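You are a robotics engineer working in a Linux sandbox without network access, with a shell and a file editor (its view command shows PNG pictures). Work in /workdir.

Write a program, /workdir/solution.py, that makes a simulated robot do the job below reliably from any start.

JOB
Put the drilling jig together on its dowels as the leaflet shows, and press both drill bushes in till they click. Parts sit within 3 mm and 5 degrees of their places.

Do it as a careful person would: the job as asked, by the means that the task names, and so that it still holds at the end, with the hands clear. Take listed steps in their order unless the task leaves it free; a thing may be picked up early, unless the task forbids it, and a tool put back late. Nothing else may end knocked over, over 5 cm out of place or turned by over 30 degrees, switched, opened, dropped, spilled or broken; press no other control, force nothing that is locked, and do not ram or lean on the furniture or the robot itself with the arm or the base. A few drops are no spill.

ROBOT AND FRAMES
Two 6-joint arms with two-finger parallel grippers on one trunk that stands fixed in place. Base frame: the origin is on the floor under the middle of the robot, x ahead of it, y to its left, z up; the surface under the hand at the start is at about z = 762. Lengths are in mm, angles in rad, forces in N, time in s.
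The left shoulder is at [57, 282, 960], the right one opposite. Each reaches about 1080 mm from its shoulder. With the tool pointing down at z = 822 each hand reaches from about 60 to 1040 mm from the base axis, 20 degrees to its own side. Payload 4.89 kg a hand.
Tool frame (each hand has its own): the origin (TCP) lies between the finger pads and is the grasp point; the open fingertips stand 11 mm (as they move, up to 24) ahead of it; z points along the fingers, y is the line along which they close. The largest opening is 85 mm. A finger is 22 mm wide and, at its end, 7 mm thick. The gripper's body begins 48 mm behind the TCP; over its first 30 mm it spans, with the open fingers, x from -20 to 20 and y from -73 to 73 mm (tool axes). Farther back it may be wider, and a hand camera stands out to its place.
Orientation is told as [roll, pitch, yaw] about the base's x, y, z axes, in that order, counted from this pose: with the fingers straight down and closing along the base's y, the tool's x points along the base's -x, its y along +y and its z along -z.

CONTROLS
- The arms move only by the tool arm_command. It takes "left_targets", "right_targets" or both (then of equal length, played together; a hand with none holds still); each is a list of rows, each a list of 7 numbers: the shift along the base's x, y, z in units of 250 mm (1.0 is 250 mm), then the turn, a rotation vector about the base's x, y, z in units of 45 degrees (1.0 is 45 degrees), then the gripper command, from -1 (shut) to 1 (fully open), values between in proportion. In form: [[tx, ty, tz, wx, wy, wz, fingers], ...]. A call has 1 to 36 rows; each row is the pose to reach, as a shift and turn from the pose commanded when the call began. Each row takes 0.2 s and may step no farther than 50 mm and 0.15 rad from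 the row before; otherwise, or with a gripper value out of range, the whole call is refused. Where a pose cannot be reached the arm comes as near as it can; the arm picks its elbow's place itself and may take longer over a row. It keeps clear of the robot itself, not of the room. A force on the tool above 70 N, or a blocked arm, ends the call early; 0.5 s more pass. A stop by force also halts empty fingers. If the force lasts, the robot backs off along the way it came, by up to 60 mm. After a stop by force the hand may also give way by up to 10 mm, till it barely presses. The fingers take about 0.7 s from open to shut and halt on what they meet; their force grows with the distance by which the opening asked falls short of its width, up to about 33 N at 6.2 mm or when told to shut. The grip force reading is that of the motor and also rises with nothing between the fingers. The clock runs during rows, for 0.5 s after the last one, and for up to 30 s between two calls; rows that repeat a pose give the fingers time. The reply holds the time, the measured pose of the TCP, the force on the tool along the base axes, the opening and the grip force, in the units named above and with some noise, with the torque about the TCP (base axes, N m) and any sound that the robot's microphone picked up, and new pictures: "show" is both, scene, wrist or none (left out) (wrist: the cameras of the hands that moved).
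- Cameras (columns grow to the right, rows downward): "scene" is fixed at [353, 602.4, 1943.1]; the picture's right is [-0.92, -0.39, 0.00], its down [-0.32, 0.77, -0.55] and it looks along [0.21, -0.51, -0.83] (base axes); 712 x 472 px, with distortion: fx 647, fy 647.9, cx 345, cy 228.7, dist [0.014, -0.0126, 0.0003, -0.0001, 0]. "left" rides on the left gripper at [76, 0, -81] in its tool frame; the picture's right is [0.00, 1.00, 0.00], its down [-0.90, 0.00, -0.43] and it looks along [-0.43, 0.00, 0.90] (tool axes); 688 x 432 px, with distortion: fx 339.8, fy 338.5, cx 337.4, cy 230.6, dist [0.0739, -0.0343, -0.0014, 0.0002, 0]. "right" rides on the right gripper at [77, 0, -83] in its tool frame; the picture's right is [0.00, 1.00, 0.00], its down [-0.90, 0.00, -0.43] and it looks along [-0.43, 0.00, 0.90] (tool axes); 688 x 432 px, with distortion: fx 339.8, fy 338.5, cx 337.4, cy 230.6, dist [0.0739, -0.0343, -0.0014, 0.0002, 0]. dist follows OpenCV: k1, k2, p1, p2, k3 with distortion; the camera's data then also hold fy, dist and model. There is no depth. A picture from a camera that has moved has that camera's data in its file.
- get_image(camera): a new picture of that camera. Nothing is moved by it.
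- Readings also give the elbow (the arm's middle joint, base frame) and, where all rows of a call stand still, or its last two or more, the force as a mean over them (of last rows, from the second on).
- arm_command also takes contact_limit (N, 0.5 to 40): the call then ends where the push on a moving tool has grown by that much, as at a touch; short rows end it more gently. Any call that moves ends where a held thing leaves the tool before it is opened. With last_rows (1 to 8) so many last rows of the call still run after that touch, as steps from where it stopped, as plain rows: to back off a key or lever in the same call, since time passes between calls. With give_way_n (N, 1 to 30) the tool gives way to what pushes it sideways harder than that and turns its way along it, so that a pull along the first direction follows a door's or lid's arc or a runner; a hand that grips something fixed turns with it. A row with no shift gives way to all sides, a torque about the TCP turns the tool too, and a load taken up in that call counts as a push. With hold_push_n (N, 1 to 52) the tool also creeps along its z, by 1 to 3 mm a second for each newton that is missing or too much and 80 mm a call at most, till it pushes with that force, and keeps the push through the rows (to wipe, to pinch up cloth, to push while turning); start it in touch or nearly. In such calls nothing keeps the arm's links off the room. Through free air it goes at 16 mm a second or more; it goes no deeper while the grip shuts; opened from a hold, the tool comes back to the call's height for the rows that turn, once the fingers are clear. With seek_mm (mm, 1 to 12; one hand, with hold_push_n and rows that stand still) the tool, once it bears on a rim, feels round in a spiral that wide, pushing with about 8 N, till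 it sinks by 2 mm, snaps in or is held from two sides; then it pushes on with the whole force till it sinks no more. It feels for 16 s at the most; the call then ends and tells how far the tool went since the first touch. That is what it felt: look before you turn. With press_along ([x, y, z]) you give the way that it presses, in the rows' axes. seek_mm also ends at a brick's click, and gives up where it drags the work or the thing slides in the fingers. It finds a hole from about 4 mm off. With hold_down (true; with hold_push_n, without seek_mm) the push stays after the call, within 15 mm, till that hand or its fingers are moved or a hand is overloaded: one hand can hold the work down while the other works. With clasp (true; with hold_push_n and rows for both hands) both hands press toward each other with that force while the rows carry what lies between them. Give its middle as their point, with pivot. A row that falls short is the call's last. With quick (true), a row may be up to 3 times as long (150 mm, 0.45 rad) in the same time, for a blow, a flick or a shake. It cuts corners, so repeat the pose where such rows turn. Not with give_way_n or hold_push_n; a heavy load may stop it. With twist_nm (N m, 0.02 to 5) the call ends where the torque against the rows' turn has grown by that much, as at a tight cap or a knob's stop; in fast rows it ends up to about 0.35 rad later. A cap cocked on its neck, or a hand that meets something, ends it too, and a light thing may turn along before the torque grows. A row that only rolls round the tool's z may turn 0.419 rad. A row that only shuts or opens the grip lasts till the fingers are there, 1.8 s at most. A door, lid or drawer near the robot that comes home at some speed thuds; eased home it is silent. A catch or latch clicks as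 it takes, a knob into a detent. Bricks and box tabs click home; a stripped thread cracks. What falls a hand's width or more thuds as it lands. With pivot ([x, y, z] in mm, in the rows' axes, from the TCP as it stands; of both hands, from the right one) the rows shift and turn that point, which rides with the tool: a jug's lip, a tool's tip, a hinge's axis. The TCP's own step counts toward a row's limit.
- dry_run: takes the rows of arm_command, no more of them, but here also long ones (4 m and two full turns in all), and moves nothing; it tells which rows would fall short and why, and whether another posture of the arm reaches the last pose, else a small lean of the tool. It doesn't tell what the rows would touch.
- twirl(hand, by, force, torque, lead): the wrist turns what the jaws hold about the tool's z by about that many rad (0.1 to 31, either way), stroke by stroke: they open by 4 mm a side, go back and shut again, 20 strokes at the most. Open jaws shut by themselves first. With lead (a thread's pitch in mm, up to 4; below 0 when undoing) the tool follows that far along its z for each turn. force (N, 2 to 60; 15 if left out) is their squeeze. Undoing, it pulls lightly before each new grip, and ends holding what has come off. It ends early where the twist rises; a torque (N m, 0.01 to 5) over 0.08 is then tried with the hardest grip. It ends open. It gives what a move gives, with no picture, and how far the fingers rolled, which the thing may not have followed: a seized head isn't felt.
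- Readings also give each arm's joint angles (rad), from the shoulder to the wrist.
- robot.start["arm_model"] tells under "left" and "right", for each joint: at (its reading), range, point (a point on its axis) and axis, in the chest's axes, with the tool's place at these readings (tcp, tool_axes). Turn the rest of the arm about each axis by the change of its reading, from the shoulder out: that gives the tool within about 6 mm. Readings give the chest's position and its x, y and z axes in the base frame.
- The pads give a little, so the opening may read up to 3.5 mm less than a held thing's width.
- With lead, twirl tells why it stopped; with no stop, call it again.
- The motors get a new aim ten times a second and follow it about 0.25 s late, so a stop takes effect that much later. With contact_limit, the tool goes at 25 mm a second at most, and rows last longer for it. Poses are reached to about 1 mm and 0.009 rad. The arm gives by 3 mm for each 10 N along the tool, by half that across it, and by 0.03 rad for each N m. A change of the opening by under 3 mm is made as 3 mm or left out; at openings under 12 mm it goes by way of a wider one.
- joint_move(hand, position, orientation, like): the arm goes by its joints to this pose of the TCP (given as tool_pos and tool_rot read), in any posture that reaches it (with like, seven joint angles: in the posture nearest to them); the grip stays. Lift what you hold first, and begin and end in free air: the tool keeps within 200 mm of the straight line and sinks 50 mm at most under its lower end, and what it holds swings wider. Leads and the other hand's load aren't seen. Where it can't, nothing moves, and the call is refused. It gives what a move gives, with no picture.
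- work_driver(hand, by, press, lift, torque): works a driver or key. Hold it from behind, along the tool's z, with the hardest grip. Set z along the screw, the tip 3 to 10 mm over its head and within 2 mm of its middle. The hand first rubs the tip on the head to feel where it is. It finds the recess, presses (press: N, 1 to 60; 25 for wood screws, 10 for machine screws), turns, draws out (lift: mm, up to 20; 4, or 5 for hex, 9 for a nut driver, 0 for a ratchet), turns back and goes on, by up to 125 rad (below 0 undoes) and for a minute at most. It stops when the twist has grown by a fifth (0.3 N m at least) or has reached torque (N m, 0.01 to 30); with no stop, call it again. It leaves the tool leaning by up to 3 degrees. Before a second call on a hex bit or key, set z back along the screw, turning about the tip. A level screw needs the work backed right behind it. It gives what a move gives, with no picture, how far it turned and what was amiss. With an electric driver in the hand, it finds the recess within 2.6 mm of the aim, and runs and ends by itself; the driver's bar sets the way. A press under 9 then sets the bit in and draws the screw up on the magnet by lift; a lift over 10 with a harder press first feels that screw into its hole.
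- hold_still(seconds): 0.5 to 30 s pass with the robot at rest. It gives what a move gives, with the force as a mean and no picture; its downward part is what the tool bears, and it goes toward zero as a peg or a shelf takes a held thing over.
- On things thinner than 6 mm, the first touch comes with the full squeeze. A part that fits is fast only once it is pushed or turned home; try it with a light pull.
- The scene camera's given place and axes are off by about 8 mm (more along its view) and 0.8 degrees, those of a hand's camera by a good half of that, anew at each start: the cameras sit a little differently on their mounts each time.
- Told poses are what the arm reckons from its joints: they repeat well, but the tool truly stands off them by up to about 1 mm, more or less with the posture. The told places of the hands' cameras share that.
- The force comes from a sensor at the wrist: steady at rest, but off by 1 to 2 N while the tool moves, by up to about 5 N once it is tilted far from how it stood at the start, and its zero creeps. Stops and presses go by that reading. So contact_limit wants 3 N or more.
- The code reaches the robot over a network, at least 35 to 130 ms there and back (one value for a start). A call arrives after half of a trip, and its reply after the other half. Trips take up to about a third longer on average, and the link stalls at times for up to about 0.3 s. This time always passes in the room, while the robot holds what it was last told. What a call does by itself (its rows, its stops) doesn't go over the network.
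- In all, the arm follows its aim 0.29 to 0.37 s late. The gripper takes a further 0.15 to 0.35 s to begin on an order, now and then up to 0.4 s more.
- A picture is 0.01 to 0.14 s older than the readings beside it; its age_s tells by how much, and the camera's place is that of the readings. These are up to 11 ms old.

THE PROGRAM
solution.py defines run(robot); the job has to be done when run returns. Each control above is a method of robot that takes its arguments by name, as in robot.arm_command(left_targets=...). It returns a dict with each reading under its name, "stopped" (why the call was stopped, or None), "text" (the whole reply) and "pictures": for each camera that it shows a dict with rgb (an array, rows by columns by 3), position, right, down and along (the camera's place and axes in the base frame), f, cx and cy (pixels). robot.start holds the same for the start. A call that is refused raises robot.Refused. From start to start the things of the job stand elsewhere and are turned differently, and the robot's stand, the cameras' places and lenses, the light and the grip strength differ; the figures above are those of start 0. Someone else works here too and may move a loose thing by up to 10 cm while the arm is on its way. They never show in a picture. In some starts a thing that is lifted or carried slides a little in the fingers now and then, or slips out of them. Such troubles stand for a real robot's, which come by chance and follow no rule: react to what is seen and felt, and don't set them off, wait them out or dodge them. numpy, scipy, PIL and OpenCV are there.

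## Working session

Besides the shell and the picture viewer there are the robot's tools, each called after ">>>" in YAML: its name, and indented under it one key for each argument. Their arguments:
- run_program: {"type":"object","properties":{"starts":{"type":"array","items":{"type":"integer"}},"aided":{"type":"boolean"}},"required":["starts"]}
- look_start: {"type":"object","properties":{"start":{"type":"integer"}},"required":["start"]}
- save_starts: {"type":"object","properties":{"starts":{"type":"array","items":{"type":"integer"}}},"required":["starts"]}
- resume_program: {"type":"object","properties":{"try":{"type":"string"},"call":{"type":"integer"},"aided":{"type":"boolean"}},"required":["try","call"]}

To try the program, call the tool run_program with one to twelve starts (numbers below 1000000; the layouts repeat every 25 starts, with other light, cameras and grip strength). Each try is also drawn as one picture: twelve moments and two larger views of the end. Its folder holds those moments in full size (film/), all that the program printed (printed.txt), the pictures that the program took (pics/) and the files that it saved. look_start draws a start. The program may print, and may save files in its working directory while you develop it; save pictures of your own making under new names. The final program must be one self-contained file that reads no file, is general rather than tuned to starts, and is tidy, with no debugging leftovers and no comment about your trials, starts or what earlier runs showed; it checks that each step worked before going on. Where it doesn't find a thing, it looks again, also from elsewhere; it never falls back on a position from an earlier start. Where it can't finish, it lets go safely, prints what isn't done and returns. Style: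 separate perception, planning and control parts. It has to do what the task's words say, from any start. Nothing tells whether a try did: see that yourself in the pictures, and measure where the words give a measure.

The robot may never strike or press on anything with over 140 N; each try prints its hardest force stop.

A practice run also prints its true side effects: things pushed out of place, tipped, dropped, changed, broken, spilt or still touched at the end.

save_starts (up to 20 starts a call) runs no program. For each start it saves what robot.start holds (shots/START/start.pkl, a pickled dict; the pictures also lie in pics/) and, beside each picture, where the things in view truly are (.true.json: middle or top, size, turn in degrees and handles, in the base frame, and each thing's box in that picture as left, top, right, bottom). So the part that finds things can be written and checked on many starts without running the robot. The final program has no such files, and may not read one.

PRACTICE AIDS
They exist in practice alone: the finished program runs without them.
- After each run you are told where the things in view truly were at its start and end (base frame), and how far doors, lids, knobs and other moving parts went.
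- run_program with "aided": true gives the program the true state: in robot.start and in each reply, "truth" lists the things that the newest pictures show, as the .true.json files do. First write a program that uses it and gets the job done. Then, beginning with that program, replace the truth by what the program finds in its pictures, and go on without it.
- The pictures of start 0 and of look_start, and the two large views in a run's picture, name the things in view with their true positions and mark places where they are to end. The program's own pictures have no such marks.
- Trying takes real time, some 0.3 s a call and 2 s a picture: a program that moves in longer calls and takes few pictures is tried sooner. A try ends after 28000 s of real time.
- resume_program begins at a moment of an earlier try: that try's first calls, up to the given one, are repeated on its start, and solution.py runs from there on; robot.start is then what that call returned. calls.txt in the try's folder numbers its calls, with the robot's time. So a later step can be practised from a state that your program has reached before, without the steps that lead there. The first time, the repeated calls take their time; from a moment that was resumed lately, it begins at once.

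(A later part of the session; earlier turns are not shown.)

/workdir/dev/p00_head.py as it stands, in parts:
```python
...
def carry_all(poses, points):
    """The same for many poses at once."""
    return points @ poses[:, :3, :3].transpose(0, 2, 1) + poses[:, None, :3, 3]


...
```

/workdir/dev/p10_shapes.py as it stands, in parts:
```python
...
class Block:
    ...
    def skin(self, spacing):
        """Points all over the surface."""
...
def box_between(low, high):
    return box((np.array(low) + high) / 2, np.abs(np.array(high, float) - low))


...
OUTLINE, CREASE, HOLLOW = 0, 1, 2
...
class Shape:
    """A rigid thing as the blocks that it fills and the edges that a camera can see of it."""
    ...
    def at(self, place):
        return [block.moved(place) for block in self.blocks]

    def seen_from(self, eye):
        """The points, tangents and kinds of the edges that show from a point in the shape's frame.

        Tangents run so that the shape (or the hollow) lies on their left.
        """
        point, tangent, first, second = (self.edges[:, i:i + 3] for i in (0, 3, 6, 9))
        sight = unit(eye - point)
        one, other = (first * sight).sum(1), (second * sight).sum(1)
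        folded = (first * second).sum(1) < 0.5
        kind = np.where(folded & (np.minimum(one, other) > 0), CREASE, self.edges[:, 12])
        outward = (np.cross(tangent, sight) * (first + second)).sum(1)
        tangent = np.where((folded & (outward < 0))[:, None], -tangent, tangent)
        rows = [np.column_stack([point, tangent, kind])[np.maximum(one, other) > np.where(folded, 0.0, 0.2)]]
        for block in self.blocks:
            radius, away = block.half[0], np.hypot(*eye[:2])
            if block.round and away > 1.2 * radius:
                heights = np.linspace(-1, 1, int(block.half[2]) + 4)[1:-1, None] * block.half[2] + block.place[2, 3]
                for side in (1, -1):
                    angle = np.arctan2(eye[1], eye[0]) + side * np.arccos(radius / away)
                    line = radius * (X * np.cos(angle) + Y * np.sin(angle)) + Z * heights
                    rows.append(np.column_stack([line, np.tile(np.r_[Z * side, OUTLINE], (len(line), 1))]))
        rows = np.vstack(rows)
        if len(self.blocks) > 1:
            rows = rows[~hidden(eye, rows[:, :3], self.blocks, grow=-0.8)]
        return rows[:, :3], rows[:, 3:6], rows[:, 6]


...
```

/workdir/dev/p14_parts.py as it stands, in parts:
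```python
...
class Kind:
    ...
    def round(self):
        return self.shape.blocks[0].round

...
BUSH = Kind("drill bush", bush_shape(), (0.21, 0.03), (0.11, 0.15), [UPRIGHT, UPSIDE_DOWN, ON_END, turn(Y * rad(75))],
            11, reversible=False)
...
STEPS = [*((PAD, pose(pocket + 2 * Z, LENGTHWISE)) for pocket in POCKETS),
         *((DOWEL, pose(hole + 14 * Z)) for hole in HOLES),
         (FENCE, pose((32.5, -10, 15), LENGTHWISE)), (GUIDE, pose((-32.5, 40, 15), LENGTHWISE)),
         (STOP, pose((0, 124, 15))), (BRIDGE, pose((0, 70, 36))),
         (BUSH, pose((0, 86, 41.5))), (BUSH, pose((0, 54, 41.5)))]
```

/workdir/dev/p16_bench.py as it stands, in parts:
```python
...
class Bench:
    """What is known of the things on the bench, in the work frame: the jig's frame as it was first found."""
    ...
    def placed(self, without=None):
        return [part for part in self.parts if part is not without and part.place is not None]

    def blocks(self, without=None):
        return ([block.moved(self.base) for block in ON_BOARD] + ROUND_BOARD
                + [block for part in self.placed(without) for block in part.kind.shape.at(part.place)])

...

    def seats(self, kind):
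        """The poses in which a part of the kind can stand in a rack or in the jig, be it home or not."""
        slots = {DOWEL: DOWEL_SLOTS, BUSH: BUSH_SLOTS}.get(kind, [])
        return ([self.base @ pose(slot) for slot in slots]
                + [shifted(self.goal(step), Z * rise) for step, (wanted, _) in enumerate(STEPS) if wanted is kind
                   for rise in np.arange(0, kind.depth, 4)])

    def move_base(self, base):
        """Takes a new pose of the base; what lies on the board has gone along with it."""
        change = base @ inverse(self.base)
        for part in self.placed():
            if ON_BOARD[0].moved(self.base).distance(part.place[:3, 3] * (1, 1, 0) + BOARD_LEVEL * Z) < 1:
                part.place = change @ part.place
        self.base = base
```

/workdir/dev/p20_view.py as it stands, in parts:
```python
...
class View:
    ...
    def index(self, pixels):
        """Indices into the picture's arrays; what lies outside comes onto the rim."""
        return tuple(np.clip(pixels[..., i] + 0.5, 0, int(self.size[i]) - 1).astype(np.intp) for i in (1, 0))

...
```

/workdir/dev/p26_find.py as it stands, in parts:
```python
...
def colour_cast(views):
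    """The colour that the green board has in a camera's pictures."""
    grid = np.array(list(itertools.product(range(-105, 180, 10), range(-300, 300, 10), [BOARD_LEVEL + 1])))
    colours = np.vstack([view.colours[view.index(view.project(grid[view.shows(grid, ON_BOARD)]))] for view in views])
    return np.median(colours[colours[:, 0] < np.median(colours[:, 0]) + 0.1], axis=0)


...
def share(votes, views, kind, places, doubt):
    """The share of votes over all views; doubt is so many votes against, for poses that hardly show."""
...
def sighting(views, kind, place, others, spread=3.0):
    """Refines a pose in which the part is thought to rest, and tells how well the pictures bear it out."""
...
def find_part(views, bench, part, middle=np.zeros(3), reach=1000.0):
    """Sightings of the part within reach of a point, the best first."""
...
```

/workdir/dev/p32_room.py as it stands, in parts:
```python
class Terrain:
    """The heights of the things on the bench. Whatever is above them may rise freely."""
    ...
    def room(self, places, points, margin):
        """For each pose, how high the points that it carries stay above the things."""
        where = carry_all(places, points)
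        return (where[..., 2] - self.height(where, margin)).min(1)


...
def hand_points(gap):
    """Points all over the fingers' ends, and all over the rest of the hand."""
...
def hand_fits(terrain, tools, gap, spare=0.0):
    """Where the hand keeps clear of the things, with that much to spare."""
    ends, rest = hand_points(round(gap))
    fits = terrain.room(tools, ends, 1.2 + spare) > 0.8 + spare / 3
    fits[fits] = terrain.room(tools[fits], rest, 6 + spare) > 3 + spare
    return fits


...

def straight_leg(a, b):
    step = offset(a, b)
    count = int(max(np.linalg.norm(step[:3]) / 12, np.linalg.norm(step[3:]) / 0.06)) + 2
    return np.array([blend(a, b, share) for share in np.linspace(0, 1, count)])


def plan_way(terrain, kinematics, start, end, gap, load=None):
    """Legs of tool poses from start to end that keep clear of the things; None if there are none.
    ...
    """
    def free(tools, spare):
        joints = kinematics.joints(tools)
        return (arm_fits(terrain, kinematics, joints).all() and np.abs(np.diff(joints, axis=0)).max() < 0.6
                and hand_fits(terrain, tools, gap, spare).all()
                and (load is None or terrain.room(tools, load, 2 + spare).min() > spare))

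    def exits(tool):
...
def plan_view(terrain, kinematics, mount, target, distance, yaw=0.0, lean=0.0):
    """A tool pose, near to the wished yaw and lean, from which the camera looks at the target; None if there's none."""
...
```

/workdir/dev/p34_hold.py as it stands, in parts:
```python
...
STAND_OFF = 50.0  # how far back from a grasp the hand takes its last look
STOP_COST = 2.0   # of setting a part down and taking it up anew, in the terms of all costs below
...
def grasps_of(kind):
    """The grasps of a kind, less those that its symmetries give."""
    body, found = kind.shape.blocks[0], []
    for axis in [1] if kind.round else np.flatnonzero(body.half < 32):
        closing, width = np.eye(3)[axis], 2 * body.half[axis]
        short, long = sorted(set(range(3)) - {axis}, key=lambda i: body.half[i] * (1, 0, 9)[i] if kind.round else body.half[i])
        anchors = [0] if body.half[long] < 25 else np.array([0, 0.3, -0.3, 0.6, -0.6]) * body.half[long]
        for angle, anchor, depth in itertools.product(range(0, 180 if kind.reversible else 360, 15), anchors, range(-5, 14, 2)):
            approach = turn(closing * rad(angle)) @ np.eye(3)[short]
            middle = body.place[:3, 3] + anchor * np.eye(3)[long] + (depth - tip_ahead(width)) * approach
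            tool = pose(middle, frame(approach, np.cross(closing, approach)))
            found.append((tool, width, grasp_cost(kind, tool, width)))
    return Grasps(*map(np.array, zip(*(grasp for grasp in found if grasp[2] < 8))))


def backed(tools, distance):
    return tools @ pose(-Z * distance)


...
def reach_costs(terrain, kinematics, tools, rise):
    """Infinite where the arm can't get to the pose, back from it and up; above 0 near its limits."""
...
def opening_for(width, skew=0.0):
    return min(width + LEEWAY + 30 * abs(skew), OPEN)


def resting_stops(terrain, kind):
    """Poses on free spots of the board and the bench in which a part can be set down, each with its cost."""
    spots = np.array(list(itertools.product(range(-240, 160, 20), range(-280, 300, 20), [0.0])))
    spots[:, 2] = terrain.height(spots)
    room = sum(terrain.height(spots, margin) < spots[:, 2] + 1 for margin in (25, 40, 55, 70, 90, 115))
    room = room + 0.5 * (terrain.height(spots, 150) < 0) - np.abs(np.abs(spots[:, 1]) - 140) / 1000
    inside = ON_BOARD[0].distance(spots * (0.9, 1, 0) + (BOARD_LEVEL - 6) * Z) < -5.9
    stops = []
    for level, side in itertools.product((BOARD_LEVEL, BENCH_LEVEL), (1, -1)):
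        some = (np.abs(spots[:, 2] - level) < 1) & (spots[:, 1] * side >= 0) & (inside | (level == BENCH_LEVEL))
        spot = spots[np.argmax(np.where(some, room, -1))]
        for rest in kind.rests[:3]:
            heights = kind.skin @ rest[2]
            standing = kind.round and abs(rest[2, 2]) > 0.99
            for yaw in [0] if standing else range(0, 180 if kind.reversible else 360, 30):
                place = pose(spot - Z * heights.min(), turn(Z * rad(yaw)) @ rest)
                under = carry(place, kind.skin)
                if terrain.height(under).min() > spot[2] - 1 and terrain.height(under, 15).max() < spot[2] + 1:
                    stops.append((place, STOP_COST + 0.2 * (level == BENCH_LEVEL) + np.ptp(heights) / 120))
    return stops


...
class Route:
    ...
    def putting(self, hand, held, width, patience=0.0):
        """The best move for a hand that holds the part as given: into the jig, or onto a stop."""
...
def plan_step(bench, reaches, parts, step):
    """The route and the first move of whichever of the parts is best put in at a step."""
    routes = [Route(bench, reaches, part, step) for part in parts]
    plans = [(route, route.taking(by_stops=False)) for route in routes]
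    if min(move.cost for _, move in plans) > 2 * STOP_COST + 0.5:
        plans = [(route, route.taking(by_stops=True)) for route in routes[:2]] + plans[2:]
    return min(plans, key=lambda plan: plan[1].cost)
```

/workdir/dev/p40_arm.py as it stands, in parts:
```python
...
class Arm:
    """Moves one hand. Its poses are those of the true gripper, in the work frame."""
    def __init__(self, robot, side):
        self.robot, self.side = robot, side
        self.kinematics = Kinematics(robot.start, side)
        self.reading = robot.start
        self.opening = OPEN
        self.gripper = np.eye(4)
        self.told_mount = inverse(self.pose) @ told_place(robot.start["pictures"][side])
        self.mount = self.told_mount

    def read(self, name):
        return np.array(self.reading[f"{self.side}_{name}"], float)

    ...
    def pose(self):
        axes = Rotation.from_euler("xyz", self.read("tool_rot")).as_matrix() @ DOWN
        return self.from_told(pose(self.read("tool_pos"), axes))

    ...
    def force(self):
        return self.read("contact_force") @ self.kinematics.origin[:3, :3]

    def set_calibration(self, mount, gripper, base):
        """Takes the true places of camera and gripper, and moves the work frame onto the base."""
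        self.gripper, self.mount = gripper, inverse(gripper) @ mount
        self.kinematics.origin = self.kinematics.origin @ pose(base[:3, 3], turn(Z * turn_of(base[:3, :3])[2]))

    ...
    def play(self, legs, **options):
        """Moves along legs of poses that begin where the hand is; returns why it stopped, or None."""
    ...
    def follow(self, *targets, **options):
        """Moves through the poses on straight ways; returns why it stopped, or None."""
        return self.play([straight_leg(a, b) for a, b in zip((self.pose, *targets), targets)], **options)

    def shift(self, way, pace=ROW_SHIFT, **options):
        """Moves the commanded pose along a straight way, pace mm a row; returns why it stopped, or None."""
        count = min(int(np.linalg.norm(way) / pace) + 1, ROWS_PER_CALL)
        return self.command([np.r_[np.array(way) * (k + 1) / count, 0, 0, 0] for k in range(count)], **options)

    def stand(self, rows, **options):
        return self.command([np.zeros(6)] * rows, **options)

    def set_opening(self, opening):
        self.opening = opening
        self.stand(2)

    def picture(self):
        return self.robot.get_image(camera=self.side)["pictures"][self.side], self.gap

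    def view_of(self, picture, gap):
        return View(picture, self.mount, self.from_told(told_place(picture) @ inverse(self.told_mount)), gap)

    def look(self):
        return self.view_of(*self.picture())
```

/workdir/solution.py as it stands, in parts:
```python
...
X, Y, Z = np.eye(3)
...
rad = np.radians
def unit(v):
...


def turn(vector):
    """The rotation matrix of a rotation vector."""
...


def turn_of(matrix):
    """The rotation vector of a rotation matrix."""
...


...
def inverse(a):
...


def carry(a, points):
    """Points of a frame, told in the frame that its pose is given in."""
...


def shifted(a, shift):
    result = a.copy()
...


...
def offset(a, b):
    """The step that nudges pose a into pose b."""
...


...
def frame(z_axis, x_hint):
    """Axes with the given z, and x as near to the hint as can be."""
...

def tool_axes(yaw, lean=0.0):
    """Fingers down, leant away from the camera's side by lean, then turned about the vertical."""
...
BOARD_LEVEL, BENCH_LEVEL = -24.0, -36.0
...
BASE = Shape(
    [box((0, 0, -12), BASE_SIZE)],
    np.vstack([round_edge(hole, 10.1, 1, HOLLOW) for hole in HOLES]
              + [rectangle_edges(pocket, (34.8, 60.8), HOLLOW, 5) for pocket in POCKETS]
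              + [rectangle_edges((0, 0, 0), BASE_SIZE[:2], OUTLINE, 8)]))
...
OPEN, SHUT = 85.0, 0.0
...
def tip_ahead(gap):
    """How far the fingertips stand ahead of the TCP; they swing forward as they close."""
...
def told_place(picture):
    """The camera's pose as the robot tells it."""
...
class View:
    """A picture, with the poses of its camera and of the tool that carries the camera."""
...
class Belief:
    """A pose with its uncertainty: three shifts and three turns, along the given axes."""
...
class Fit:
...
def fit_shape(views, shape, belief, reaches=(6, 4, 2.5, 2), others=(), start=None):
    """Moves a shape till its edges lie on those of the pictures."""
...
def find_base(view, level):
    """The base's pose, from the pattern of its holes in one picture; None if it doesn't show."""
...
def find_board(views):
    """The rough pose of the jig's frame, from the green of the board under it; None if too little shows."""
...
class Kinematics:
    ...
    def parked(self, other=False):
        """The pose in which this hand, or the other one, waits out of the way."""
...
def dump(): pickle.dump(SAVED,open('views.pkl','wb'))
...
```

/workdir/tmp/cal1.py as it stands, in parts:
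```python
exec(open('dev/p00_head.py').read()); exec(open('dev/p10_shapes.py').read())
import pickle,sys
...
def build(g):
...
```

```bash
cd /workdir; python - <<'E'
def sub(f,a,b):
    s=open(f).read(); assert s.count(a)==1,(f,a,s.count(a)); open(f,'w').write(s.replace(a,b))
sub('dev/p34_hold.py',"""        anchors = [0] if body.half[long] < 25 else np.array([0, 0.3, -0.3, 0.6, -0.6]) * body.half[long]
""","""        anchors = np.array([0, 0.3, -0.3, 0.6, -0.6]) * max(body.half[long], 12)
""")
sub('dev/p34_hold.py',"""                    stops.append((place, STOP_COST + 0.2 * (level == BENCH_LEVEL) + np.ptp(heights) / 120))
""","""                    stops.append((place, cost))
""")
sub('dev/p34_hold.py',"""            standing = kind.round and abs(rest[2, 2]) > 0.99
""","""            crowded = terrain.height(spot, np.ptp(heights)) > 0
            cost = STOP_COST + 0.2 * (level == BENCH_LEVEL) + np.ptp(heights) / 120 * (1 + crowded)
            standing = kind.round and abs(rest[2, 2]) > 0.99
""")
# composite shapes, silhouettes of cylinders anywhere
sub('dev/p10_shapes.py',"""            radius, away = block.half[0], np.hypot(*eye[:2])
            if block.round and away > 1.2 * radius:
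                heights = np.linspace(-1, 1, int(block.half[2]) + 4)[1:-1, None] * block.half[2] + block.place[2, 3]
                for side in (1, -1):
                    angle = np.arctan2(eye[1], eye[0]) + side * np.arccos(radius / away)
                    line = radius * (X * np.cos(angle) + Y * np.sin(angle)) + Z * heights
                    rows.append(np.column_stack([line, np.tile(np.r_[Z * side, OUTLINE], (len(line), 1))]))
""","""            radius, (x, y, _) = block.half[0], carry(inverse(block.place), eye)
            if block.round and np.hypot(x, y) > 1.2 * radius:
                heights = np.linspace(-1, 1, int(block.half[2]) + 4)[1:-1, None] * block.half[2]
                for side in (1, -1):
                    angle = np.arctan2(y, x) + side * np.arccos(radius / np.hypot(x, y))
                    line = carry(block.place, radius * (X * np.cos(angle) + Y * np.sin(angle)) + Z * heights)
                    rows.append(np.column_stack([line, np.tile(np.r_[block.place[:3, 2] * side, OUTLINE], (len(line), 1))]))
""")
sub('dev/p10_shapes.py',"""    def seen_from(self, eye):""","""    def joined(self, other, place):
        \"\"\"This shape together with another that has the given pose in its frame.\"\"\"
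        directions = (other.edges[:, 3:12].reshape(-1, 3, 3) @ place[:3, :3].T).reshape(-1, 9)
        edges = np.column_stack([carry(place, other.edges[:, :3]), directions, other.edges[:, 12]])
        return Shape(self.blocks + other.at(place), np.vstack([self.edges, edges]))

    def seen_from(self, eye):""")
sub('dev/p16_bench.py',"""    def seats(self, kind):""","""    def jig(self):
        \"\"\"The shape of the base with all that has been put onto it.\"\"\"
        shape = BASE
        for part in self.placed():
            if part.step is not None:
                shape = shape.joined(part.kind.shape, inverse(self.base) @ part.place)
        return shape

    def seats(self, kind):""")
sub('dev/p40_arm.py',"""        self.mount = self.told_mount
""","""        self.mount, self.cast = self.told_mount, (0.0, 0.0)
""")
sub('dev/p40_arm.py',"inverse(self.told_mount)), gap)","inverse(self.told_mount)), gap, self.cast)")
sub('dev/p32_room.py',"""                and (load is None or terrain.room(tools, load, 2 + spare).min() > spare))
""","""                and terrain.room(tools, load, 2 + spare).min() > spare
                and (spare == 0 or carry_all(tools, load)[..., 2].min() > FLOOR_OF_WAYS))
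""")
sub('dev/p32_room.py',"""    \"\"\"
    def free(tools, spare):""","""    \"\"\"
    load = Z[None] * tip_ahead(gap) if load is None else load

    def free(tools, spare):""")
sub('dev/p32_room.py',"def straight_leg(a, b):","FLOOR_OF_WAYS = 14.0  # above a part that lies on the board, wherever it may have been moved\n\n\ndef straight_leg(a, b):")
E
cat >> dev/p26_find.py <<'E'



def fit_held(view, kind, held, others=()):
    """Where a part is that the fingers hold. It may have slid and turned between the pads since it was held so."""
    believed, axes = view.tool @ held, view.tool[:3, :3]
    best = fit_shape([view], kind.shape, Belief(believed, (1, 0.15, 1, 0.003, 0.02, 0.003), axes), others=others)
    slides = np.array(list(itertools.product(np.arange(-10, 11, 1.25), [0], np.arange(-12, 21, 1.25))))
    pivot = pose(Z * (tip_ahead(view.gap) - 8))
    turned = [pivot @ pose(rotation=turn(Y * angle)) @ inverse(pivot) @ held for angle in np.linspace(-0.45, 0.45, 19)]
    places = view.tool @ np.concatenate([shifted(np.repeat([a], len(slides), 0), slides) for a in turned])
    score = share(edge_votes, [view], kind, places, 6)
    for _ in range(5):
        start = places[score.argmax()]
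        fit = fit_shape([view], kind.shape, Belief(start, (2, 0.15, 2, 0.003, 0.05, 0.003), axes), (4, 2.5, 2), others)
        moved = np.linalg.norm(offset(believed, fit.place) / (8, 8, 8, 0.3, 0.3, 0.3))
        if fit.count > 0.6 * best.count and fit.support > best.support + 0.04 + 0.04 * min(moved, 1) * (best.cost >= 0):
            best = Fit(fit.place, fit.support, fit.count, -1.0)
        score[np.linalg.norm(carry_all(places, kind.core) - carry(start, kind.core), axis=2).max(1) < 3] = 0
    return best


def squared_in_fingers(kind, held, closing):
    """A part's pose in the tool's frame once the pads have centred it and turned the given axis of it along their line."""
    axis = held[:3, :3] @ closing
    if kind.round:
        axis = unit(Y - held[:3, 2] * held[1, 2])
    axes = turn(np.cross(axis, Y) * np.sign(axis[1])) @ held[:3, :3]
    return pose(held[:3, 3] * (1, 0, 1), axes)
E
cat >> dev/p34_hold.py <<'E'


def plan_press(terrain, kinematics, point, near):
    """A tool pose, as upright as can be and near to the given one, in which the shut fingertips touch a point."""
    tips = hand_points(0)[0]
    outward = unit((point - kinematics.shoulder) * (1, 1, 0))
    tools = []
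    for tilt, yaw in itertools.product((0, 6, 12, 18, 25, 32), range(0, 360, 15)):
        axes = turn(np.cross(outward, Z) * rad(tilt)) @ tool_axes(rad(yaw))
        heights = tips @ axes[2]
        tools.append(pose(point - axes @ tips[heights < heights.min() + 0.6].mean(0), axes))
    tools = np.array(tools)
    turns = np.linalg.norm(turn_of(tools[:, :3, :3] @ near[:3, :3].T), axis=1)
    costs = reach_costs(terrain, kinematics, tools, 30) + (np.arccos(np.clip(-tools[:, 2, 2], -1, 1)) / 0.3) ** 2 + 0.3 * turns
    costs[~hand_fits(terrain, shifted(tools, 3 * Z), SHUT)] = np.inf
    return tools[costs.argmin()] if costs.min() < np.inf else None
E
cat > dev/p50_skills.py <<'E'


# ======================================================================================
# Control: looking, taking, inserting and pressing
# ======================================================================================

LIKELY, SURE = 0.36, 0.42  # the merits from which on a sighting is worth a closer look, and is trusted


class Trouble(Exception):
    """Something didn't go as planned; the text tells what."""


@dataclass
class Load:
    """The part in a hand."""

    arm: Arm
    part: Part
    held: np.ndarray  # its pose in the tool's frame
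    width: float

    @property
    def place(self):
        return self.arm.pose @ self.held


class Hands:
    """Works with one arm at a time, while the other waits out of the way."""

    def __init__(self, robot):
        self.arms = [Arm(robot, side) for side in ("left", "right")]
        self.reaches = [arm.kinematics for arm in self.arms]
        self.bench = Bench()
        self.unseen = [box_between((-250, -420, BENCH_LEVEL), (200, 400, 40))]  # where anything may lie
        self.busy = list(self.arms)
        self.load = None

    def terrain(self):
        return Terrain(self.bench.blocks() + self.unseen)

    # ---- moving about

    def park(self, arm):
        if arm in self.busy:
            self.swing(arm, arm.kinematics.parked())
            self.busy.remove(arm)

    def travel(self, arm, target):
        for other in self.arms:
            if other is not arm:
                self.park(other)
        self.busy = [arm]
        self.swing(arm, target)

    def swing(self, arm, target):
        load = self.load and carry(self.load.held, self.load.part.kind.skin)
        gap = self.load.width if self.load else arm.opening
        legs = plan_way(self.terrain(), arm.kinematics, arm.pose, target, gap, load)
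        if legs is None:
            raise Trouble(f"there is no free way for the {arm.side} hand")
        self.check(arm.play(legs))

    def check(self, stopped):
        """Raises Trouble if a move through free air was stopped, or the part has left the fingers."""
        if self.load and self.load.arm.gap < self.load.width - 5:
            load, self.load = self.load, None
            self.last_seen = load.place[:3, 3]
            raise Trouble(f"the {load.part.kind.name} slipped out of the fingers")
        if stopped:
            raise Trouble(f"a move was stopped: {stopped}")

    def picture_of(self, arm, target, distance, yaw=0.0, lean=0.0):
        """Takes a picture of a point with a hand's camera; None if the hand can't get there."""
        tool = plan_view(self.terrain(), arm.kinematics, arm.mount, np.array(target, float), distance, rad(yaw), rad(lean))
        if tool is None:
            return None
        self.travel(arm, tool)
        arm.stand(1)
        return arm.picture()

    # ---- taking a part

    def take(self, part, move):
        arm, kind = self.arms[move.hand], part.kind
        arm.opening = opening_for(move.width, move.skew)
        self.travel(arm, backed(move.tool, STAND_OFF))
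        arm.stand(1)
        view = arm.look()
        seen = sighting([view], kind, move.place, self.bench.blocks(part), 1.5)
        log(f'  take {kind.name} {arm.side} lean {np.degrees(np.arccos(min(1,-move.tool[2,2]))):.0f} skew {move.skew} cost {move.cost:.1f} merit {seen.merit:.2f}',offset(move.place,seen.place)*DEG,'at',move.place[:3,3].round(),truth_error(arm,kind,seen.place)); keep('take',view,items=[(kind.name,seen.place)])  #D
        if seen.merit < SURE:
            raise Trouble(f"the {kind.name} isn't where it was")
        part.place, tool = seen.place, seen.place @ inverse(move.place) @ move.tool
        self.check(arm.follow(backed(tool, 32)))
        if arm.follow(backed(tool, 6), contact_limit=8) or arm.follow(tool, contact_limit=8):
            if np.linalg.norm(offset(arm.pose, tool)[:3]) > 2.5:
                arm.follow(backed(tool, STAND_OFF))
                raise Trouble(f"the fingers met something on their way to the {kind.name}")
        arm.set_opening(SHUT)
        log('   gap',arm.gap,'F',arm.force,'off',offset(tool,arm.pose)*DEG)  #D
        if not -4 < arm.gap - move.width < 2.5 + 20 * abs(move.skew):
            self.let_go(arm, max(arm.gap, move.width))
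            raise Trouble(f"the fingers didn't close on the {kind.name} as they should")
        closing = (inverse(move.place) @ move.tool)[:3, 1]
        closing = np.eye(3)[np.abs(closing).argmax()]
        self.load = Load(arm, part, squared_in_fingers(kind, inverse(arm.pose) @ part.place, closing), move.width)
        part.place = None
        self.check(arm.shift(Z * 36, pace=8))
        self.look_at_load()

    def look_at_load(self, others=()):
        """Finds anew how the part sits in the fingers; returns the view."""
        load = self.load
        load.arm.stand(1)
        self.check(None)
        view = load.arm.look()
        fit = fit_held(view, load.part.kind, load.held, others)
        log(f'   held sup {fit.support:.2f} n {fit.count}',np.r_[(inverse(view.tool)@fit.place)[:3,3]-load.held[:3,3],turn_of((inverse(view.tool)@fit.place)[:3,:3]@load.held[:3,:3].T)[1]*57.3],truth_error(load.arm,load.part.kind,fit.place)); keep('held',view,items=[(load.part.kind.name,fit.place)])  #D
        load.held = inverse(view.tool) @ fit.place
        return view

    def let_go(self, arm, width, rise=STAND_OFF):
        if self.load:
            self.load.part.place, self.load = self.load.place, None
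        arm.set_opening(opening_for(width))
        arm.follow(backed(arm.pose, rise))

    # ---- putting it down

    def hover(self, route, patience):
        """Carries the part to just above where it is best put down; returns that move and the view from there."""
        load = self.load
        for _ in range(4):
            before = load.held
            move = route.putting(self.arms.index(load.arm), load.held, load.width, patience)
            if move.cost == np.inf:
                raise Trouble(f"the {load.part.kind.name} can't be put anywhere as it is held")
            above = shifted(move.tool, Z * (load.part.kind.depth * move.home + 7))
            self.travel(load.arm, shifted(above, Z * 16))
            self.check(load.arm.follow(above, contact_limit=8))
            view = self.look_at_load()
            if np.abs(carry(load.held, load.part.kind.core) - carry(before, load.part.kind.core)).max() < 3:
                return move, view
            self.check(load.arm.shift(Z * 16))
        raise Trouble(f"the {load.part.kind.name} keeps sliding in the fingers")

    def set_down(self, move):
        load = self.load
        log('   stop at',move.place[:3,3],move.place[:3,2])  #D
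        tool = move.place @ inverse(load.held)
        load.arm.follow(shifted(tool, Z * 3))
        load.arm.shift(-Z * 7, pace=1.5, contact_limit=4)
        load.arm.shift(Z * max(0.0, load.arm.force[2] * 0.25))
        log('   set',load.place[:3,3]-move.place[:3,3],load.arm.force)  #D
        self.let_go(load.arm, load.width)
        load.part.place = shifted(move.place, (load.part.place - move.place)[:3, 3] * (1, 1, 0))

    def find_jig(self, view):
        """Corrects the jig's pose by a close view."""
        held = self.load.part.kind.shape.at(self.load.place) if self.load else []
        belief = Belief(self.bench.base, (0.6, 0.6, 0.3, 0.0007, 0.0007, 0.003))
        fit = fit_shape([view], self.bench.jig(), belief, (5, 3, 2), held)
        log(f'   jig sup {fit.support:.2f} n {fit.count}',offset(self.bench.base,fit.place)*DEG); keep('jig',view,items=[(self.bench.jig(),fit.place)])  #D
        if fit.count > 40 and fit.support < 0.4:
            raise Trouble("the jig isn't where it was")
        self.bench.move_base(pose(fit.place[:3, 3], turn(Z * turn_of(fit.place[:3, :3])[2])))

    def insert(self, step, move, view):
        """Brings the part into its seat, as far as it goes while the fingers hold it."""
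        load, arm, kind = self.load, self.load.arm, self.load.part.kind
        for attempt in range(3):
            self.find_jig(view)
            goal = nearest_equal(kind, self.bench.goal(step), move.place)
            tool = goal @ inverse(load.held)

            def height():
                return load.place[2, 3] - goal[2, 3]

            for above in (5, 3.5, 2):
                arm.follow(shifted(tool, Z * (kind.depth + above)))
            log('   aligned',np.r_[load.place[:3,3]-goal[:3,3],turn_of(load.place[:3,:3]@goal[:3,:3].T)]*DEG)  #D
            arm.shift(-Z * (height() + 4), pace=2, contact_limit=12)
            log(f'   down h {height():.1f}',load.place[:2,3]-goal[:2,3],'F',arm.force,'M',arm.read('moment'),said(arm),truth_error(arm,kind,goal))  #D
            if height() > kind.depth - 3:
                arm.stand(5, hold_push_n=18, seek_mm=3, press_along=-Z)
                log(f'   seek h {height():.1f}',load.place[:2,3]-goal[:2,3],'F',arm.force,said(arm),truth_error(arm,kind,goal))  #D
            self.check(None)
            if height() < kind.depth - 2.5:
                arm.shift(Z * max(0.0, arm.force[2] * 0.2))
                left = height()
                self.let_go(arm, load.width, 30)
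                return left
            arm.follow(shifted(tool, Z * (kind.depth + 7)))
            view = self.look_at_load()
        raise Trouble(f"the {kind.name} doesn't go in")

    def press(self, arm, part, step):
        """Presses a part that stands in its seat home with the shut fingertips; returns how far it still stands out."""
        kind, goal = part.kind, self.bench.goal(step)
        top = carry(goal, Z * kind.skin[:, 2].max())
        tool = plan_press(self.bench.terrain(part), arm.kinematics, top, arm.pose)
        if tool is None:
            raise Trouble(f"the {kind.name} can't be reached to press it")
        rise = max(part.place[2, 3] - goal[2, 3], 0)
        arm.opening = SHUT
        self.travel(arm, shifted(tool, Z * (rise + 22)))
        arm.follow(shifted(tool, Z * (rise + 6)), contact_limit=8)
        arm.follow(shifted(tool, Z * (rise + 3)), contact_limit=8)
        arm.shift(-Z * (rise + 20), pace=2, contact_limit=35)
        left = arm.pose[2, 3] - tool[2, 3]
        log(f'   press h {left:.1f}',(arm.pose-tool)[:2,3],'F',arm.force,said(arm),truth_error(arm,kind,goal))  #D
        if kind is BUSH:
            arm.stand(12, hold_push_n=50, press_along=-Z)
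            left = arm.pose[2, 3] - tool[2, 3]
            log(f'   press2 h {left:.1f}',(arm.pose-tool)[:2,3],'F',arm.force,said(arm),truth_error(arm,kind,goal))  #D
        arm.shift(Z * 45)
        return left
E
cat >> dev/p14_parts.py <<'E'


def nearest_equal(kind, place, near):
    """Of the poses that put a part of the kind into the same place, the one that is turned least from another."""
    equal = place @ kind.symmetries
    return equal[(equal[:, :3, :3] * near[:3, :3]).sum((1, 2)).argmax()]
E
cat > dev/p60_job.py <<'E'


# ======================================================================================
# The job
# ======================================================================================


class Job(Hands):
    def find_the_jig(self, robot):
        rough = find_board([View(picture, told_place(picture)) for picture in robot.start["pictures"].values()])
        for arm in self.arms:
            arm.kinematics.origin = rough

    def calibrate(self, arm):
        side, pictures = (1 if arm.side == "left" else -1), []
        for y, distance, yaw, lean, opening in ((20, 215, 0, 0, OPEN), (50, 185, 0, 0, 42), (40, 220, 80, 0, OPEN), (30, 210, -60, -20, 60)):
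            arm.opening = opening
            pictures.append(self.picture_of(arm, (0, y, 0), distance, side * yaw, lean))
        views = [arm.view_of(*picture) for picture in pictures]
        views, bases = zip(*((view, base) for view in views if (base := find_base(view, 0)) is not None))
        arm.set_calibration(*calibrate(views, bases, arm.mount))
        arm.cast = colour_cast([arm.view_of(*picture) for picture in pictures])

    def survey(self, arm):
        side, views = (1 if arm.side == "left" else -1), []
        arm.opening = OPEN
        for x, y, yaw in ((100, 60, 0), (95, 260, -15), (-90, 260, 15), (-110, 60, 0)):
            views.append(arm.view_of(*self.picture_of(arm, (x, side * y, -20), 300, side * yaw)))
            keep('survey',views[-1],items=[])  #D
        return views

    def spot(self, views, parts, middle=np.zeros(3), reach=1000.0):
        """Looks for the parts in the views, kind by kind."""
        for kind, alike in itertools.groupby(parts, lambda part: part.kind):
            alike = list(alike)
            for seen in find_part(views, self.bench, alike[0], middle, reach):
                inside = carry(seen.place, kind.core)
                free = all(block.distance(inside).min() > 0 for other in self.bench.placed() for block in other.kind.shape.at(other.place))
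                if alike and seen.merit > LIKELY and free:
                    alike.pop(0).place = seen.place
                    log('spot',kind.name,round(seen.merit,2),seen.place[:3,3].round(),seen.place[:3,2].round(1))  #D

    def do_step(self, step):
        kind = STEPS[step][0]
        for stops in range(5):
            parts = [part for part in self.bench.placed() if part.kind is kind and part.step is None]
            if not parts:
                raise Trouble("not found")
            route, move = plan_step(self.bench, self.reaches, parts, step)
            log(f'STEP {step} t {self.arms[0].robot.now:.0f}')  #D
            if move.cost == np.inf:
                raise Trouble("no grasp")
            part, arm = route.part, self.arms[move.hand]
            self.take(part, move)
            move, view = self.hover(route, stops / 2)
            if move.home:
                left = self.insert(step, move, view)
                if kind.round or left > 1.2:
                    self.press(arm, part, step)
                view = arm.look()
                seen = sighting([view], kind, self.bench.goal(step), self.bench.blocks(part), 1.0)
                log(f'   check {seen.merit:.2f}',offset(self.bench.goal(step),seen.place)*DEG,truth_error(arm,kind,self.bench.goal(step))); keep('check',view,items=[(kind.name,seen.place)])  #D
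                part.place, part.step = self.bench.goal(step), step
                return
            self.set_down(move)


def run(robot):
    job = Job(robot)
    job.find_the_jig(robot)
    views = []
    for arm in job.arms:
        job.calibrate(arm)
        views += job.survey(arm)
    job.spot(views, job.bench.parts[8:] + job.bench.parts[:8])
    job.unseen = []
    for step in range(len(STEPS)):
        job.do_step(step)
    for arm in job.arms:
        job.park(arm)
E
cat > dev/xlib.py <<'E'


import pickle,time,traceback
np.set_printoptions(precision=1,suppress=True,linewidth=200,floatmode='fixed')
LOG=open('log.txt','w'); DEG=np.array([1,1,1,57.3,57.3,57.3])
def log(*a): print(*a,file=LOG); LOG.flush()
SAVED=[]
def keep(tag,view,**kw):
    kw['items']=[((a.blocks and [(b.place,b.half,b.round) for b in a.blocks],a.edges) if isinstance(a,Shape) else a,p) for a,p in kw.get('items',[])]
    SAVED.append(dict(tag=tag,rgb=np.uint8(view.rgb+.5),focal=view.focal,centre=view.centre,lens=view.lens,tool=view.tool,place=view.place,gap=view.gap,cast=view.cast,**kw)); log(f'    #{len(SAVED)-1} {tag}') if 0 else None
def said(arm): return [l[:150] for l in arm.reading['text'].splitlines() if not l.startswith(('left_','right_','chest','time_s','left joints','right joints'))]
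def truth_error(arm,kind,place):
    """true place less the given one, both relative to the base as this arm has it"""
    T=arm.robot.truth
    if not T: return ''
    o=arm.robot.base
    c=[t for t in T if t['name'].endswith(kind.name)]
    if not c or o is None: return ''
    p=carry(inverse(JOB[0].bench.base),place[:3,3]); R=turn(-Z*rad(o[1]+90))
    t=min(c,key=lambda t:np.linalg.norm(R@(t['centre']-o[0])-p))
    return f"TRUE{R@(t['centre']-o[0])-p} T{t['tilt']}"
JOB=[]
class Spy:
    def __init__(s,r): s.r=r; s.start=r.start; s.Refused=r.Refused; s.now=0; s.truth=None; s.base=None; s.note(r.start)
    def note(s,x):
        s.now=x.get('time_s',s.now)
        if x.get('truth'):
            s.truth=x['truth']
            for t in s.truth:
                if t['name']=='jig base': s.base=(np.array(t['centre'])+(0,0,12),t['yaw'])
        return x
    def __getattr__(s,k): return lambda **kw: s.note(getattr(s.r,k)(**kw))
_run,_init=run,Job.__init__
def _init2(self,robot): JOB.append(self); _init(self,robot)
Job.__init__=_init2
def run(robot):
    robot=Spy(robot)
    try: _run(robot); log('END',robot.now)
    except Exception: log(traceback.format_exc())
    finally: pickle.dump(SAVED,open('views.pkl','wb'))
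E
cat > build.sh <<'E'
#!/bin/bash
# build.sh dev | final
cd /workdir
if [ "$1" = final ]; then cat dev/p[0-8]*.py | grep -v '#D$' > solution.py; else cat dev/p[0-8]*.py dev/xlib.py $2 > solution.py; fi
python -c "import ast;ast.parse(open('solution.py').read())"; python -m pyflakes solution.py 2>/dev/null | head; wc -l solution.py
E
chmod +x build.sh; ./build.sh dev; export OMP_NUM_THREADS=1; python tmp/t11.py 3 10 > tmp/o1.txt & python tmp/t11.py 16 19 > tmp/o2.txt; wait; cat tmp/o1.txt tmp/o2.txt; python -c "
import json;print(json.load(open('shots/0/pics/000_scene.true.json'))['things'][:2])"
```

```text
1839 solution.py
backing pad 1700 0.5; dowel 535 0.6; long fence 671 1.0; short guide 812 1.3; end stop 936 1.6; bush bridge 810 1.9; drill bush 788 2.2; [280, 434]
3 50s pa:R0 pa:R13sk-0.2(4.3)>30 do:R0 do:R0 do:L0 do:L0 do:L0 do:L0 fe:R0 gu:R30(3.7) st:L14>0 br:R11sk-0.2(2.9)>0 bu:R0 bu:R60(8.6)>30@80,-280,-13;R60>30
10 37s pa:R0 pa:L19>0 do:L0 do:L0 do:L0 do:L0 do:L0 do:L0 fe:L19sk-0.2(3.0)>15 gu:L0 st:L15 br:R30(2.7) bu:L15 bu:R60(8.7)>30@-240,140,-25;L60>30
backing pad 1700 0.5; dowel 535 0.6; long fence 671 1.0; short guide 812 1.3; end stop 936 1.6; bush bridge 810 1.9; drill bush 788 2.2; [280, 434]
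16 40s pa:R0 pa:R0 do:R0 do:L0 do:L0 do:L0 do:L0 do:L0 fe:R0 gu:L0 st:L0 br:R0 bu:R0 bu:R60(8.5)>30@80,-280,-13;R60>30
19 30s pa:R0 pa:R0 do:R15 do:L0 do:L0 do:L0 do:L0 do:L0 fe:L45(10.7)>45@120,20,96;R60>30 gu:L0 st:L15 br:R6(2.0)>15 bu:R15 bu:R15
[{'name': 'backing pad', 'centre': [588.0, -177.0, 781.0], 'size': [60.0, 34.0, 20.0], 'yaw': 20.0, 'tilt': 17, 'foot_top_z': [762.0, 800.0], 'box': [368, 197, 398, 220]}, {'name': 'backing pad', 'centre': [697.0, -350.0, 784.0], 'size': [60.0, 34.0, 20.0], 'yaw': 142.0, 'tilt': 0, 'foot_top_z': [774.0, 794.0], 'box': [353, 123, 378, 151]}]
```

>>> run_program:
  starts: [0,9,21,24]
  aided: true

```text
start 0: the program ran to its end; ended at 372 s after 218 calls; force stops 0; side effects: none; picture: runs/008_start0/film.png
truly, at the start (base frame, mm): backing pad middle [588.0, -177.0, 781.0], turned 20.0 degrees; backing pad middle [697.0, -350.0, 784.0], turned 142.0 degrees; long dowel middle [660.0, 210.0, 804.0], turned -90.0 degrees; long dowel middle [660.0, 168.0, 804.0], turned -90.0 degrees; long dowel middle [660.0, 126.0, 804.0], turned -90.0 degrees; long dowel middle [715.0, 210.0, 804.0], turned -90.0 degrees; long dowel middle [715.0, 168.0, 804.0], turned -90.0 degrees; long dowel middle [715.0, 126.0, 804.0], turned -90.0 degrees; long fence middle [865.0, -50.0, 789.0], turned -90.0 degrees; short guide middle [796.0, 228.0, 789.0], turned 119.0 degrees; end stop middle [813.0, -70.0, 789.0], turned -90.0 degrees; bush bridge middle [858.0, -295.0, 780.0], turned 0.0 degrees; drill bush middle [695.0, -282.0, 784.0], turned 81.0 degrees; drill bush middle [790.0, -408.0, 772.0], turned 2.0 degrees; jig base middle [715.0, -70.0, 786.0], turned -90.0 degrees; drill bit middle [850.0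, 381.0, 826.0], turned -90.0 degrees
truly, at the end (base frame, mm): backing pad middle [716.0, 1.0, 800.0], turned -90.0 degrees; backing pad middle [716.0, -154.0, 800.0], turned -90.0 degrees; long dowel middle [660.0, 209.0, 804.0], turned -92.0 degrees; long dowel middle [684.0, -60.0, 812.0], turned -105.0 degrees; long dowel middle [660.0, 126.0, 804.0], turned -90.0 degrees; long dowel middle [748.0, 0.0, 812.0], turned -30.0 degrees; long dowel middle [747.0, 56.0, 821.0], turned -91.0 degrees; long dowel middle [748.0, -160.0, 812.0], turned -149.0 degrees; long fence middle [865.0, -50.0, 789.0], turned -90.0 degrees; short guide middle [796.0, 228.0, 789.0], turned 119.0 degrees; end stop middle [813.0, -70.0, 789.0], turned -90.0 degrees; bush bridge middle [858.0, -295.0, 780.0], turned 0.0 degrees; drill bush middle [695.0, -282.0, 784.0], turned 81.0 degrees; drill bush middle [790.0, -408.0, 772.0], turned 2.0 degrees; jig base middle [716.0, -70.0, 786.0], turned -90.0 degrees; drilling jig board middle [750.0, -70.0, 778.0], turned -90.0 degrees
truly, parts that move: extraction switch turns from 0 (shut) to 90 (open) degrees: 0 at the start, 0 to 0 on the way, 0 at the end; drill power switch turns from 0 (shut) to 90 (open) degrees: 0 at the start, 0 to 0 on the way, 0 at the end

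start 9: the program ran to its end; ended at 662 s after 431 calls; force stops 0; side effects: none; picture: runs/008_start9/film.png
truly, at the start (base frame, mm): backing pad middle [826.0, -236.0, 784.0], turned -161.0 degrees; backing pad middle [823.0, -322.0, 784.0], turned -137.0 degrees; long dowel middle [710.0, 260.0, 804.0], turned -90.0 degrees; long dowel middle [710.0, 218.0, 804.0], turned -90.0 degrees; long dowel middle [710.0, 176.0, 804.0], turned -90.0 degrees; long dowel middle [765.0, 260.0, 804.0], turned -90.0 degrees; long dowel middle [765.0, 218.0, 804.0], turned -90.0 degrees; long dowel middle [765.0, 176.0, 804.0], turned -90.0 degrees; long fence middle [915.0, 0.0, 789.0], turned -90.0 degrees; short guide middle [868.0, 249.0, 789.0], turned 2.0 degrees; end stop middle [857.0, 118.0, 789.0], turned -83.0 degrees; bush bridge middle [909.0, -192.0, 780.0], turned -170.0 degrees; drill bush middle [662.0, -198.0, 784.0], turned 96.0 degrees; drill bush middle [656.0, -78.0, 784.0], turned 47.0 degrees; drill bit middle [900.0, 431.0, 826.0], turned -90.0 degrees; jig base middle [765.0, -20.0, 786.0], turned -90.0 degrees
truly, at the end (base frame, mm): backing pad middle [765.0, 50.0, 800.0], turned -90.0 degrees; backing pad middle [765.0, -105.0, 800.0], turned -90.0 degrees; long dowel middle [733.0, 106.0, 815.0], turned -103.0 degrees; long dowel middle [639.0, 54.0, 776.0], turned -105.0 degrees; long dowel middle [798.0, -110.0, 812.0], turned -147.0 degrees; long dowel middle [798.0, 104.0, 812.0], turned -104.0 degrees; long dowel middle [882.0, 1.0, 779.0], turned 179.0 degrees; long dowel middle [733.0, -10.0, 812.0], turned -105.0 degrees; long fence middle [798.0, -30.0, 813.0], turned -91.0 degrees; short guide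 middle [733.0, 20.0, 813.0], turned -90.0 degrees; end stop middle [763.0, 115.0, 851.0], turned 12.0 degrees; bush bridge middle [766.0, 49.0, 834.0], turned -91.0 degrees; drill bush middle [766.0, 33.0, 840.0], turned 169.0 degrees; drill bush middle [767.0, 65.0, 840.0], turned 59.0 degrees
truly, parts that move: extraction switch turns from 0 (shut) to 90 (open) degrees: 0 at the start, 0 to 0 on the way, 0 at the end; drill power switch turns from 0 (shut) to 90 (open) degrees: 0 at the start, 0 to 0 on the way, 0 at the end

start 21: the program ran to its end; ended at 675 s after 420 calls; force stops 0; side effects: none; picture: runs/008_start21/film.png
truly, at the start (base frame, mm): backing pad middle [843.0, -212.0, 784.0], turned -111.0 degrees; backing pad middle [587.0, -264.0, 781.0], turned 156.0 degrees; long dowel middle [660.0, 310.0, 804.0], turned -90.0 degrees; long dowel middle [660.0, 268.0, 804.0], turned -90.0 degrees; long dowel middle [660.0, 226.0, 804.0], turned -90.0 degrees; long dowel middle [715.0, 310.0, 804.0], turned -90.0 degrees; long dowel middle [715.0, 268.0, 804.0], turned -90.0 degrees; long dowel middle [715.0, 226.0, 804.0], turned -90.0 degrees; long fence middle [865.0, 50.0, 789.0], turned -90.0 degrees; short guide middle [826.0, 271.0, 789.0], turned -68.0 degrees; end stop middle [813.0, 30.0, 789.0], turned -90.0 degrees; bush bridge middle [842.0, -119.0, 780.0], turned 86.0 degrees; drill bush middle [612.0, 22.0, 784.0], turned 172.0 degrees; drill bush middle [869.0, -278.0, 784.0], turned -20.0 degrees; jig base middle [715.0, 30.0, 786.0], turned -90.0 degrees; drill bit middle [850.0, 481.0, 826.0], turned -90.0 degrees
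truly, at the end (base frame, mm): backing pad middle [715.0, -55.0, 800.0], turned -90.0 degrees; backing pad middle [715.0, 100.0, 800.0], turned -90.0 degrees; long dowel middle [683.0, 100.0, 817.0], turned -91.0 degrees; long dowel middle [683.0, 40.0, 812.0], turned -33.0 degrees; long dowel middle [683.0, 154.0, 812.0], turned -103.0 degrees; long dowel middle [748.0, 154.0, 812.0], turned -102.0 degrees; long dowel middle [748.0, 99.0, 812.0], turned -34.0 degrees; long dowel middle [748.0, -61.0, 812.0], turned 146.0 degrees; long fence middle [748.0, 19.0, 813.0], turned -91.0 degrees; short guide middle [684.0, 69.0, 813.0], turned -90.0 degrees; end stop middle [715.0, 154.0, 813.0], turned 0.0 degrees; bush bridge middle [716.0, 100.0, 834.0], turned 90.0 degrees; drill bush middle [716.0, 116.0, 840.0], turned -174.0 degrees; drill bush middle [716.0, 84.0, 840.0], turned 40.0 degrees
truly, parts that move: extraction switch turns from 0 (shut) to 90 (open) degrees: 0 at the start, 0 to 0 on the way, 0 at the end

start 24: the program ran to its end; ended at 97 s after 53 calls; force stops 0; side effects: none; picture: runs/008_start24/film.png
truly, at the start (base frame, mm): backing pad middle [770.0, -221.0, 784.0], turned 93.0 degrees; backing pad middle [828.0, -265.0, 784.0], turned -90.0 degrees; long dowel middle [710.0, 260.0, 804.0], turned -90.0 degrees; long dowel middle [710.0, 218.0, 804.0], turned -90.0 degrees; long dowel middle [710.0, 176.0, 804.0], turned -90.0 degrees; long dowel middle [765.0, 260.0, 804.0], turned -90.0 degrees; long dowel middle [765.0, 218.0, 804.0], turned -90.0 degrees; long dowel middle [765.0, 176.0, 804.0], turned -90.0 degrees; long fence middle [915.0, 0.0, 789.0], turned -90.0 degrees; short guide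 middle [658.0, -40.0, 789.0], turned 84.0 degrees; end stop middle [906.0, 211.0, 789.0], turned 126.0 degrees; bush bridge middle [908.0, -245.0, 780.0], turned 0.0 degrees; drill bush middle [921.0, -319.0, 784.0], turned -177.0 degrees; drill bush middle [940.0, -168.0, 784.0], turned 4.0 degrees; drill bit middle [900.0, 431.0, 826.0], turned -90.0 degrees
truly, at the end (base frame, mm): backing pad middle [770.0, -221.0, 784.0], turned 93.0 degrees; backing pad middle [828.0, -265.0, 784.0], turned -90.0 degrees; long dowel middle [710.0, 260.0, 804.0], turned -90.0 degrees; long dowel middle [710.0, 218.0, 804.0], turned -90.0 degrees; long dowel middle [710.0, 176.0, 804.0], turned -90.0 degrees; long dowel middle [765.0, 260.0, 804.0], turned -90.0 degrees; long dowel middle [765.0, 218.0, 804.0], turned -90.0 degrees; long dowel middle [765.0, 176.0, 804.0], turned -90.0 degrees; long fence middle [915.0, 0.0, 789.0], turned -90.0 degrees; short guide middle [658.0, -40.0, 789.0], turned 84.0 degrees; end stop middle [906.0, 211.0, 789.0], turned 126.0 degrees; bush bridge middle [908.0, -245.0, 780.0], turned 0.0 degrees; drill bush middle [921.0, -319.0, 784.0], turned -177.0 degrees; drill bush middle [940.0, -168.0, 784.0], turned 4.0 degrees; jig base middle [765.0, -20.0, 786.0], turned -90.0 degrees; drilling jig board middle [800.0, -20.0, 778.0], turned -90.0 degrees
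truly, parts that move: extraction switch turns from 0 (shut) to 90 (open) degrees: 0 at the start, 0 to 0 on the way, 0 at the end
```

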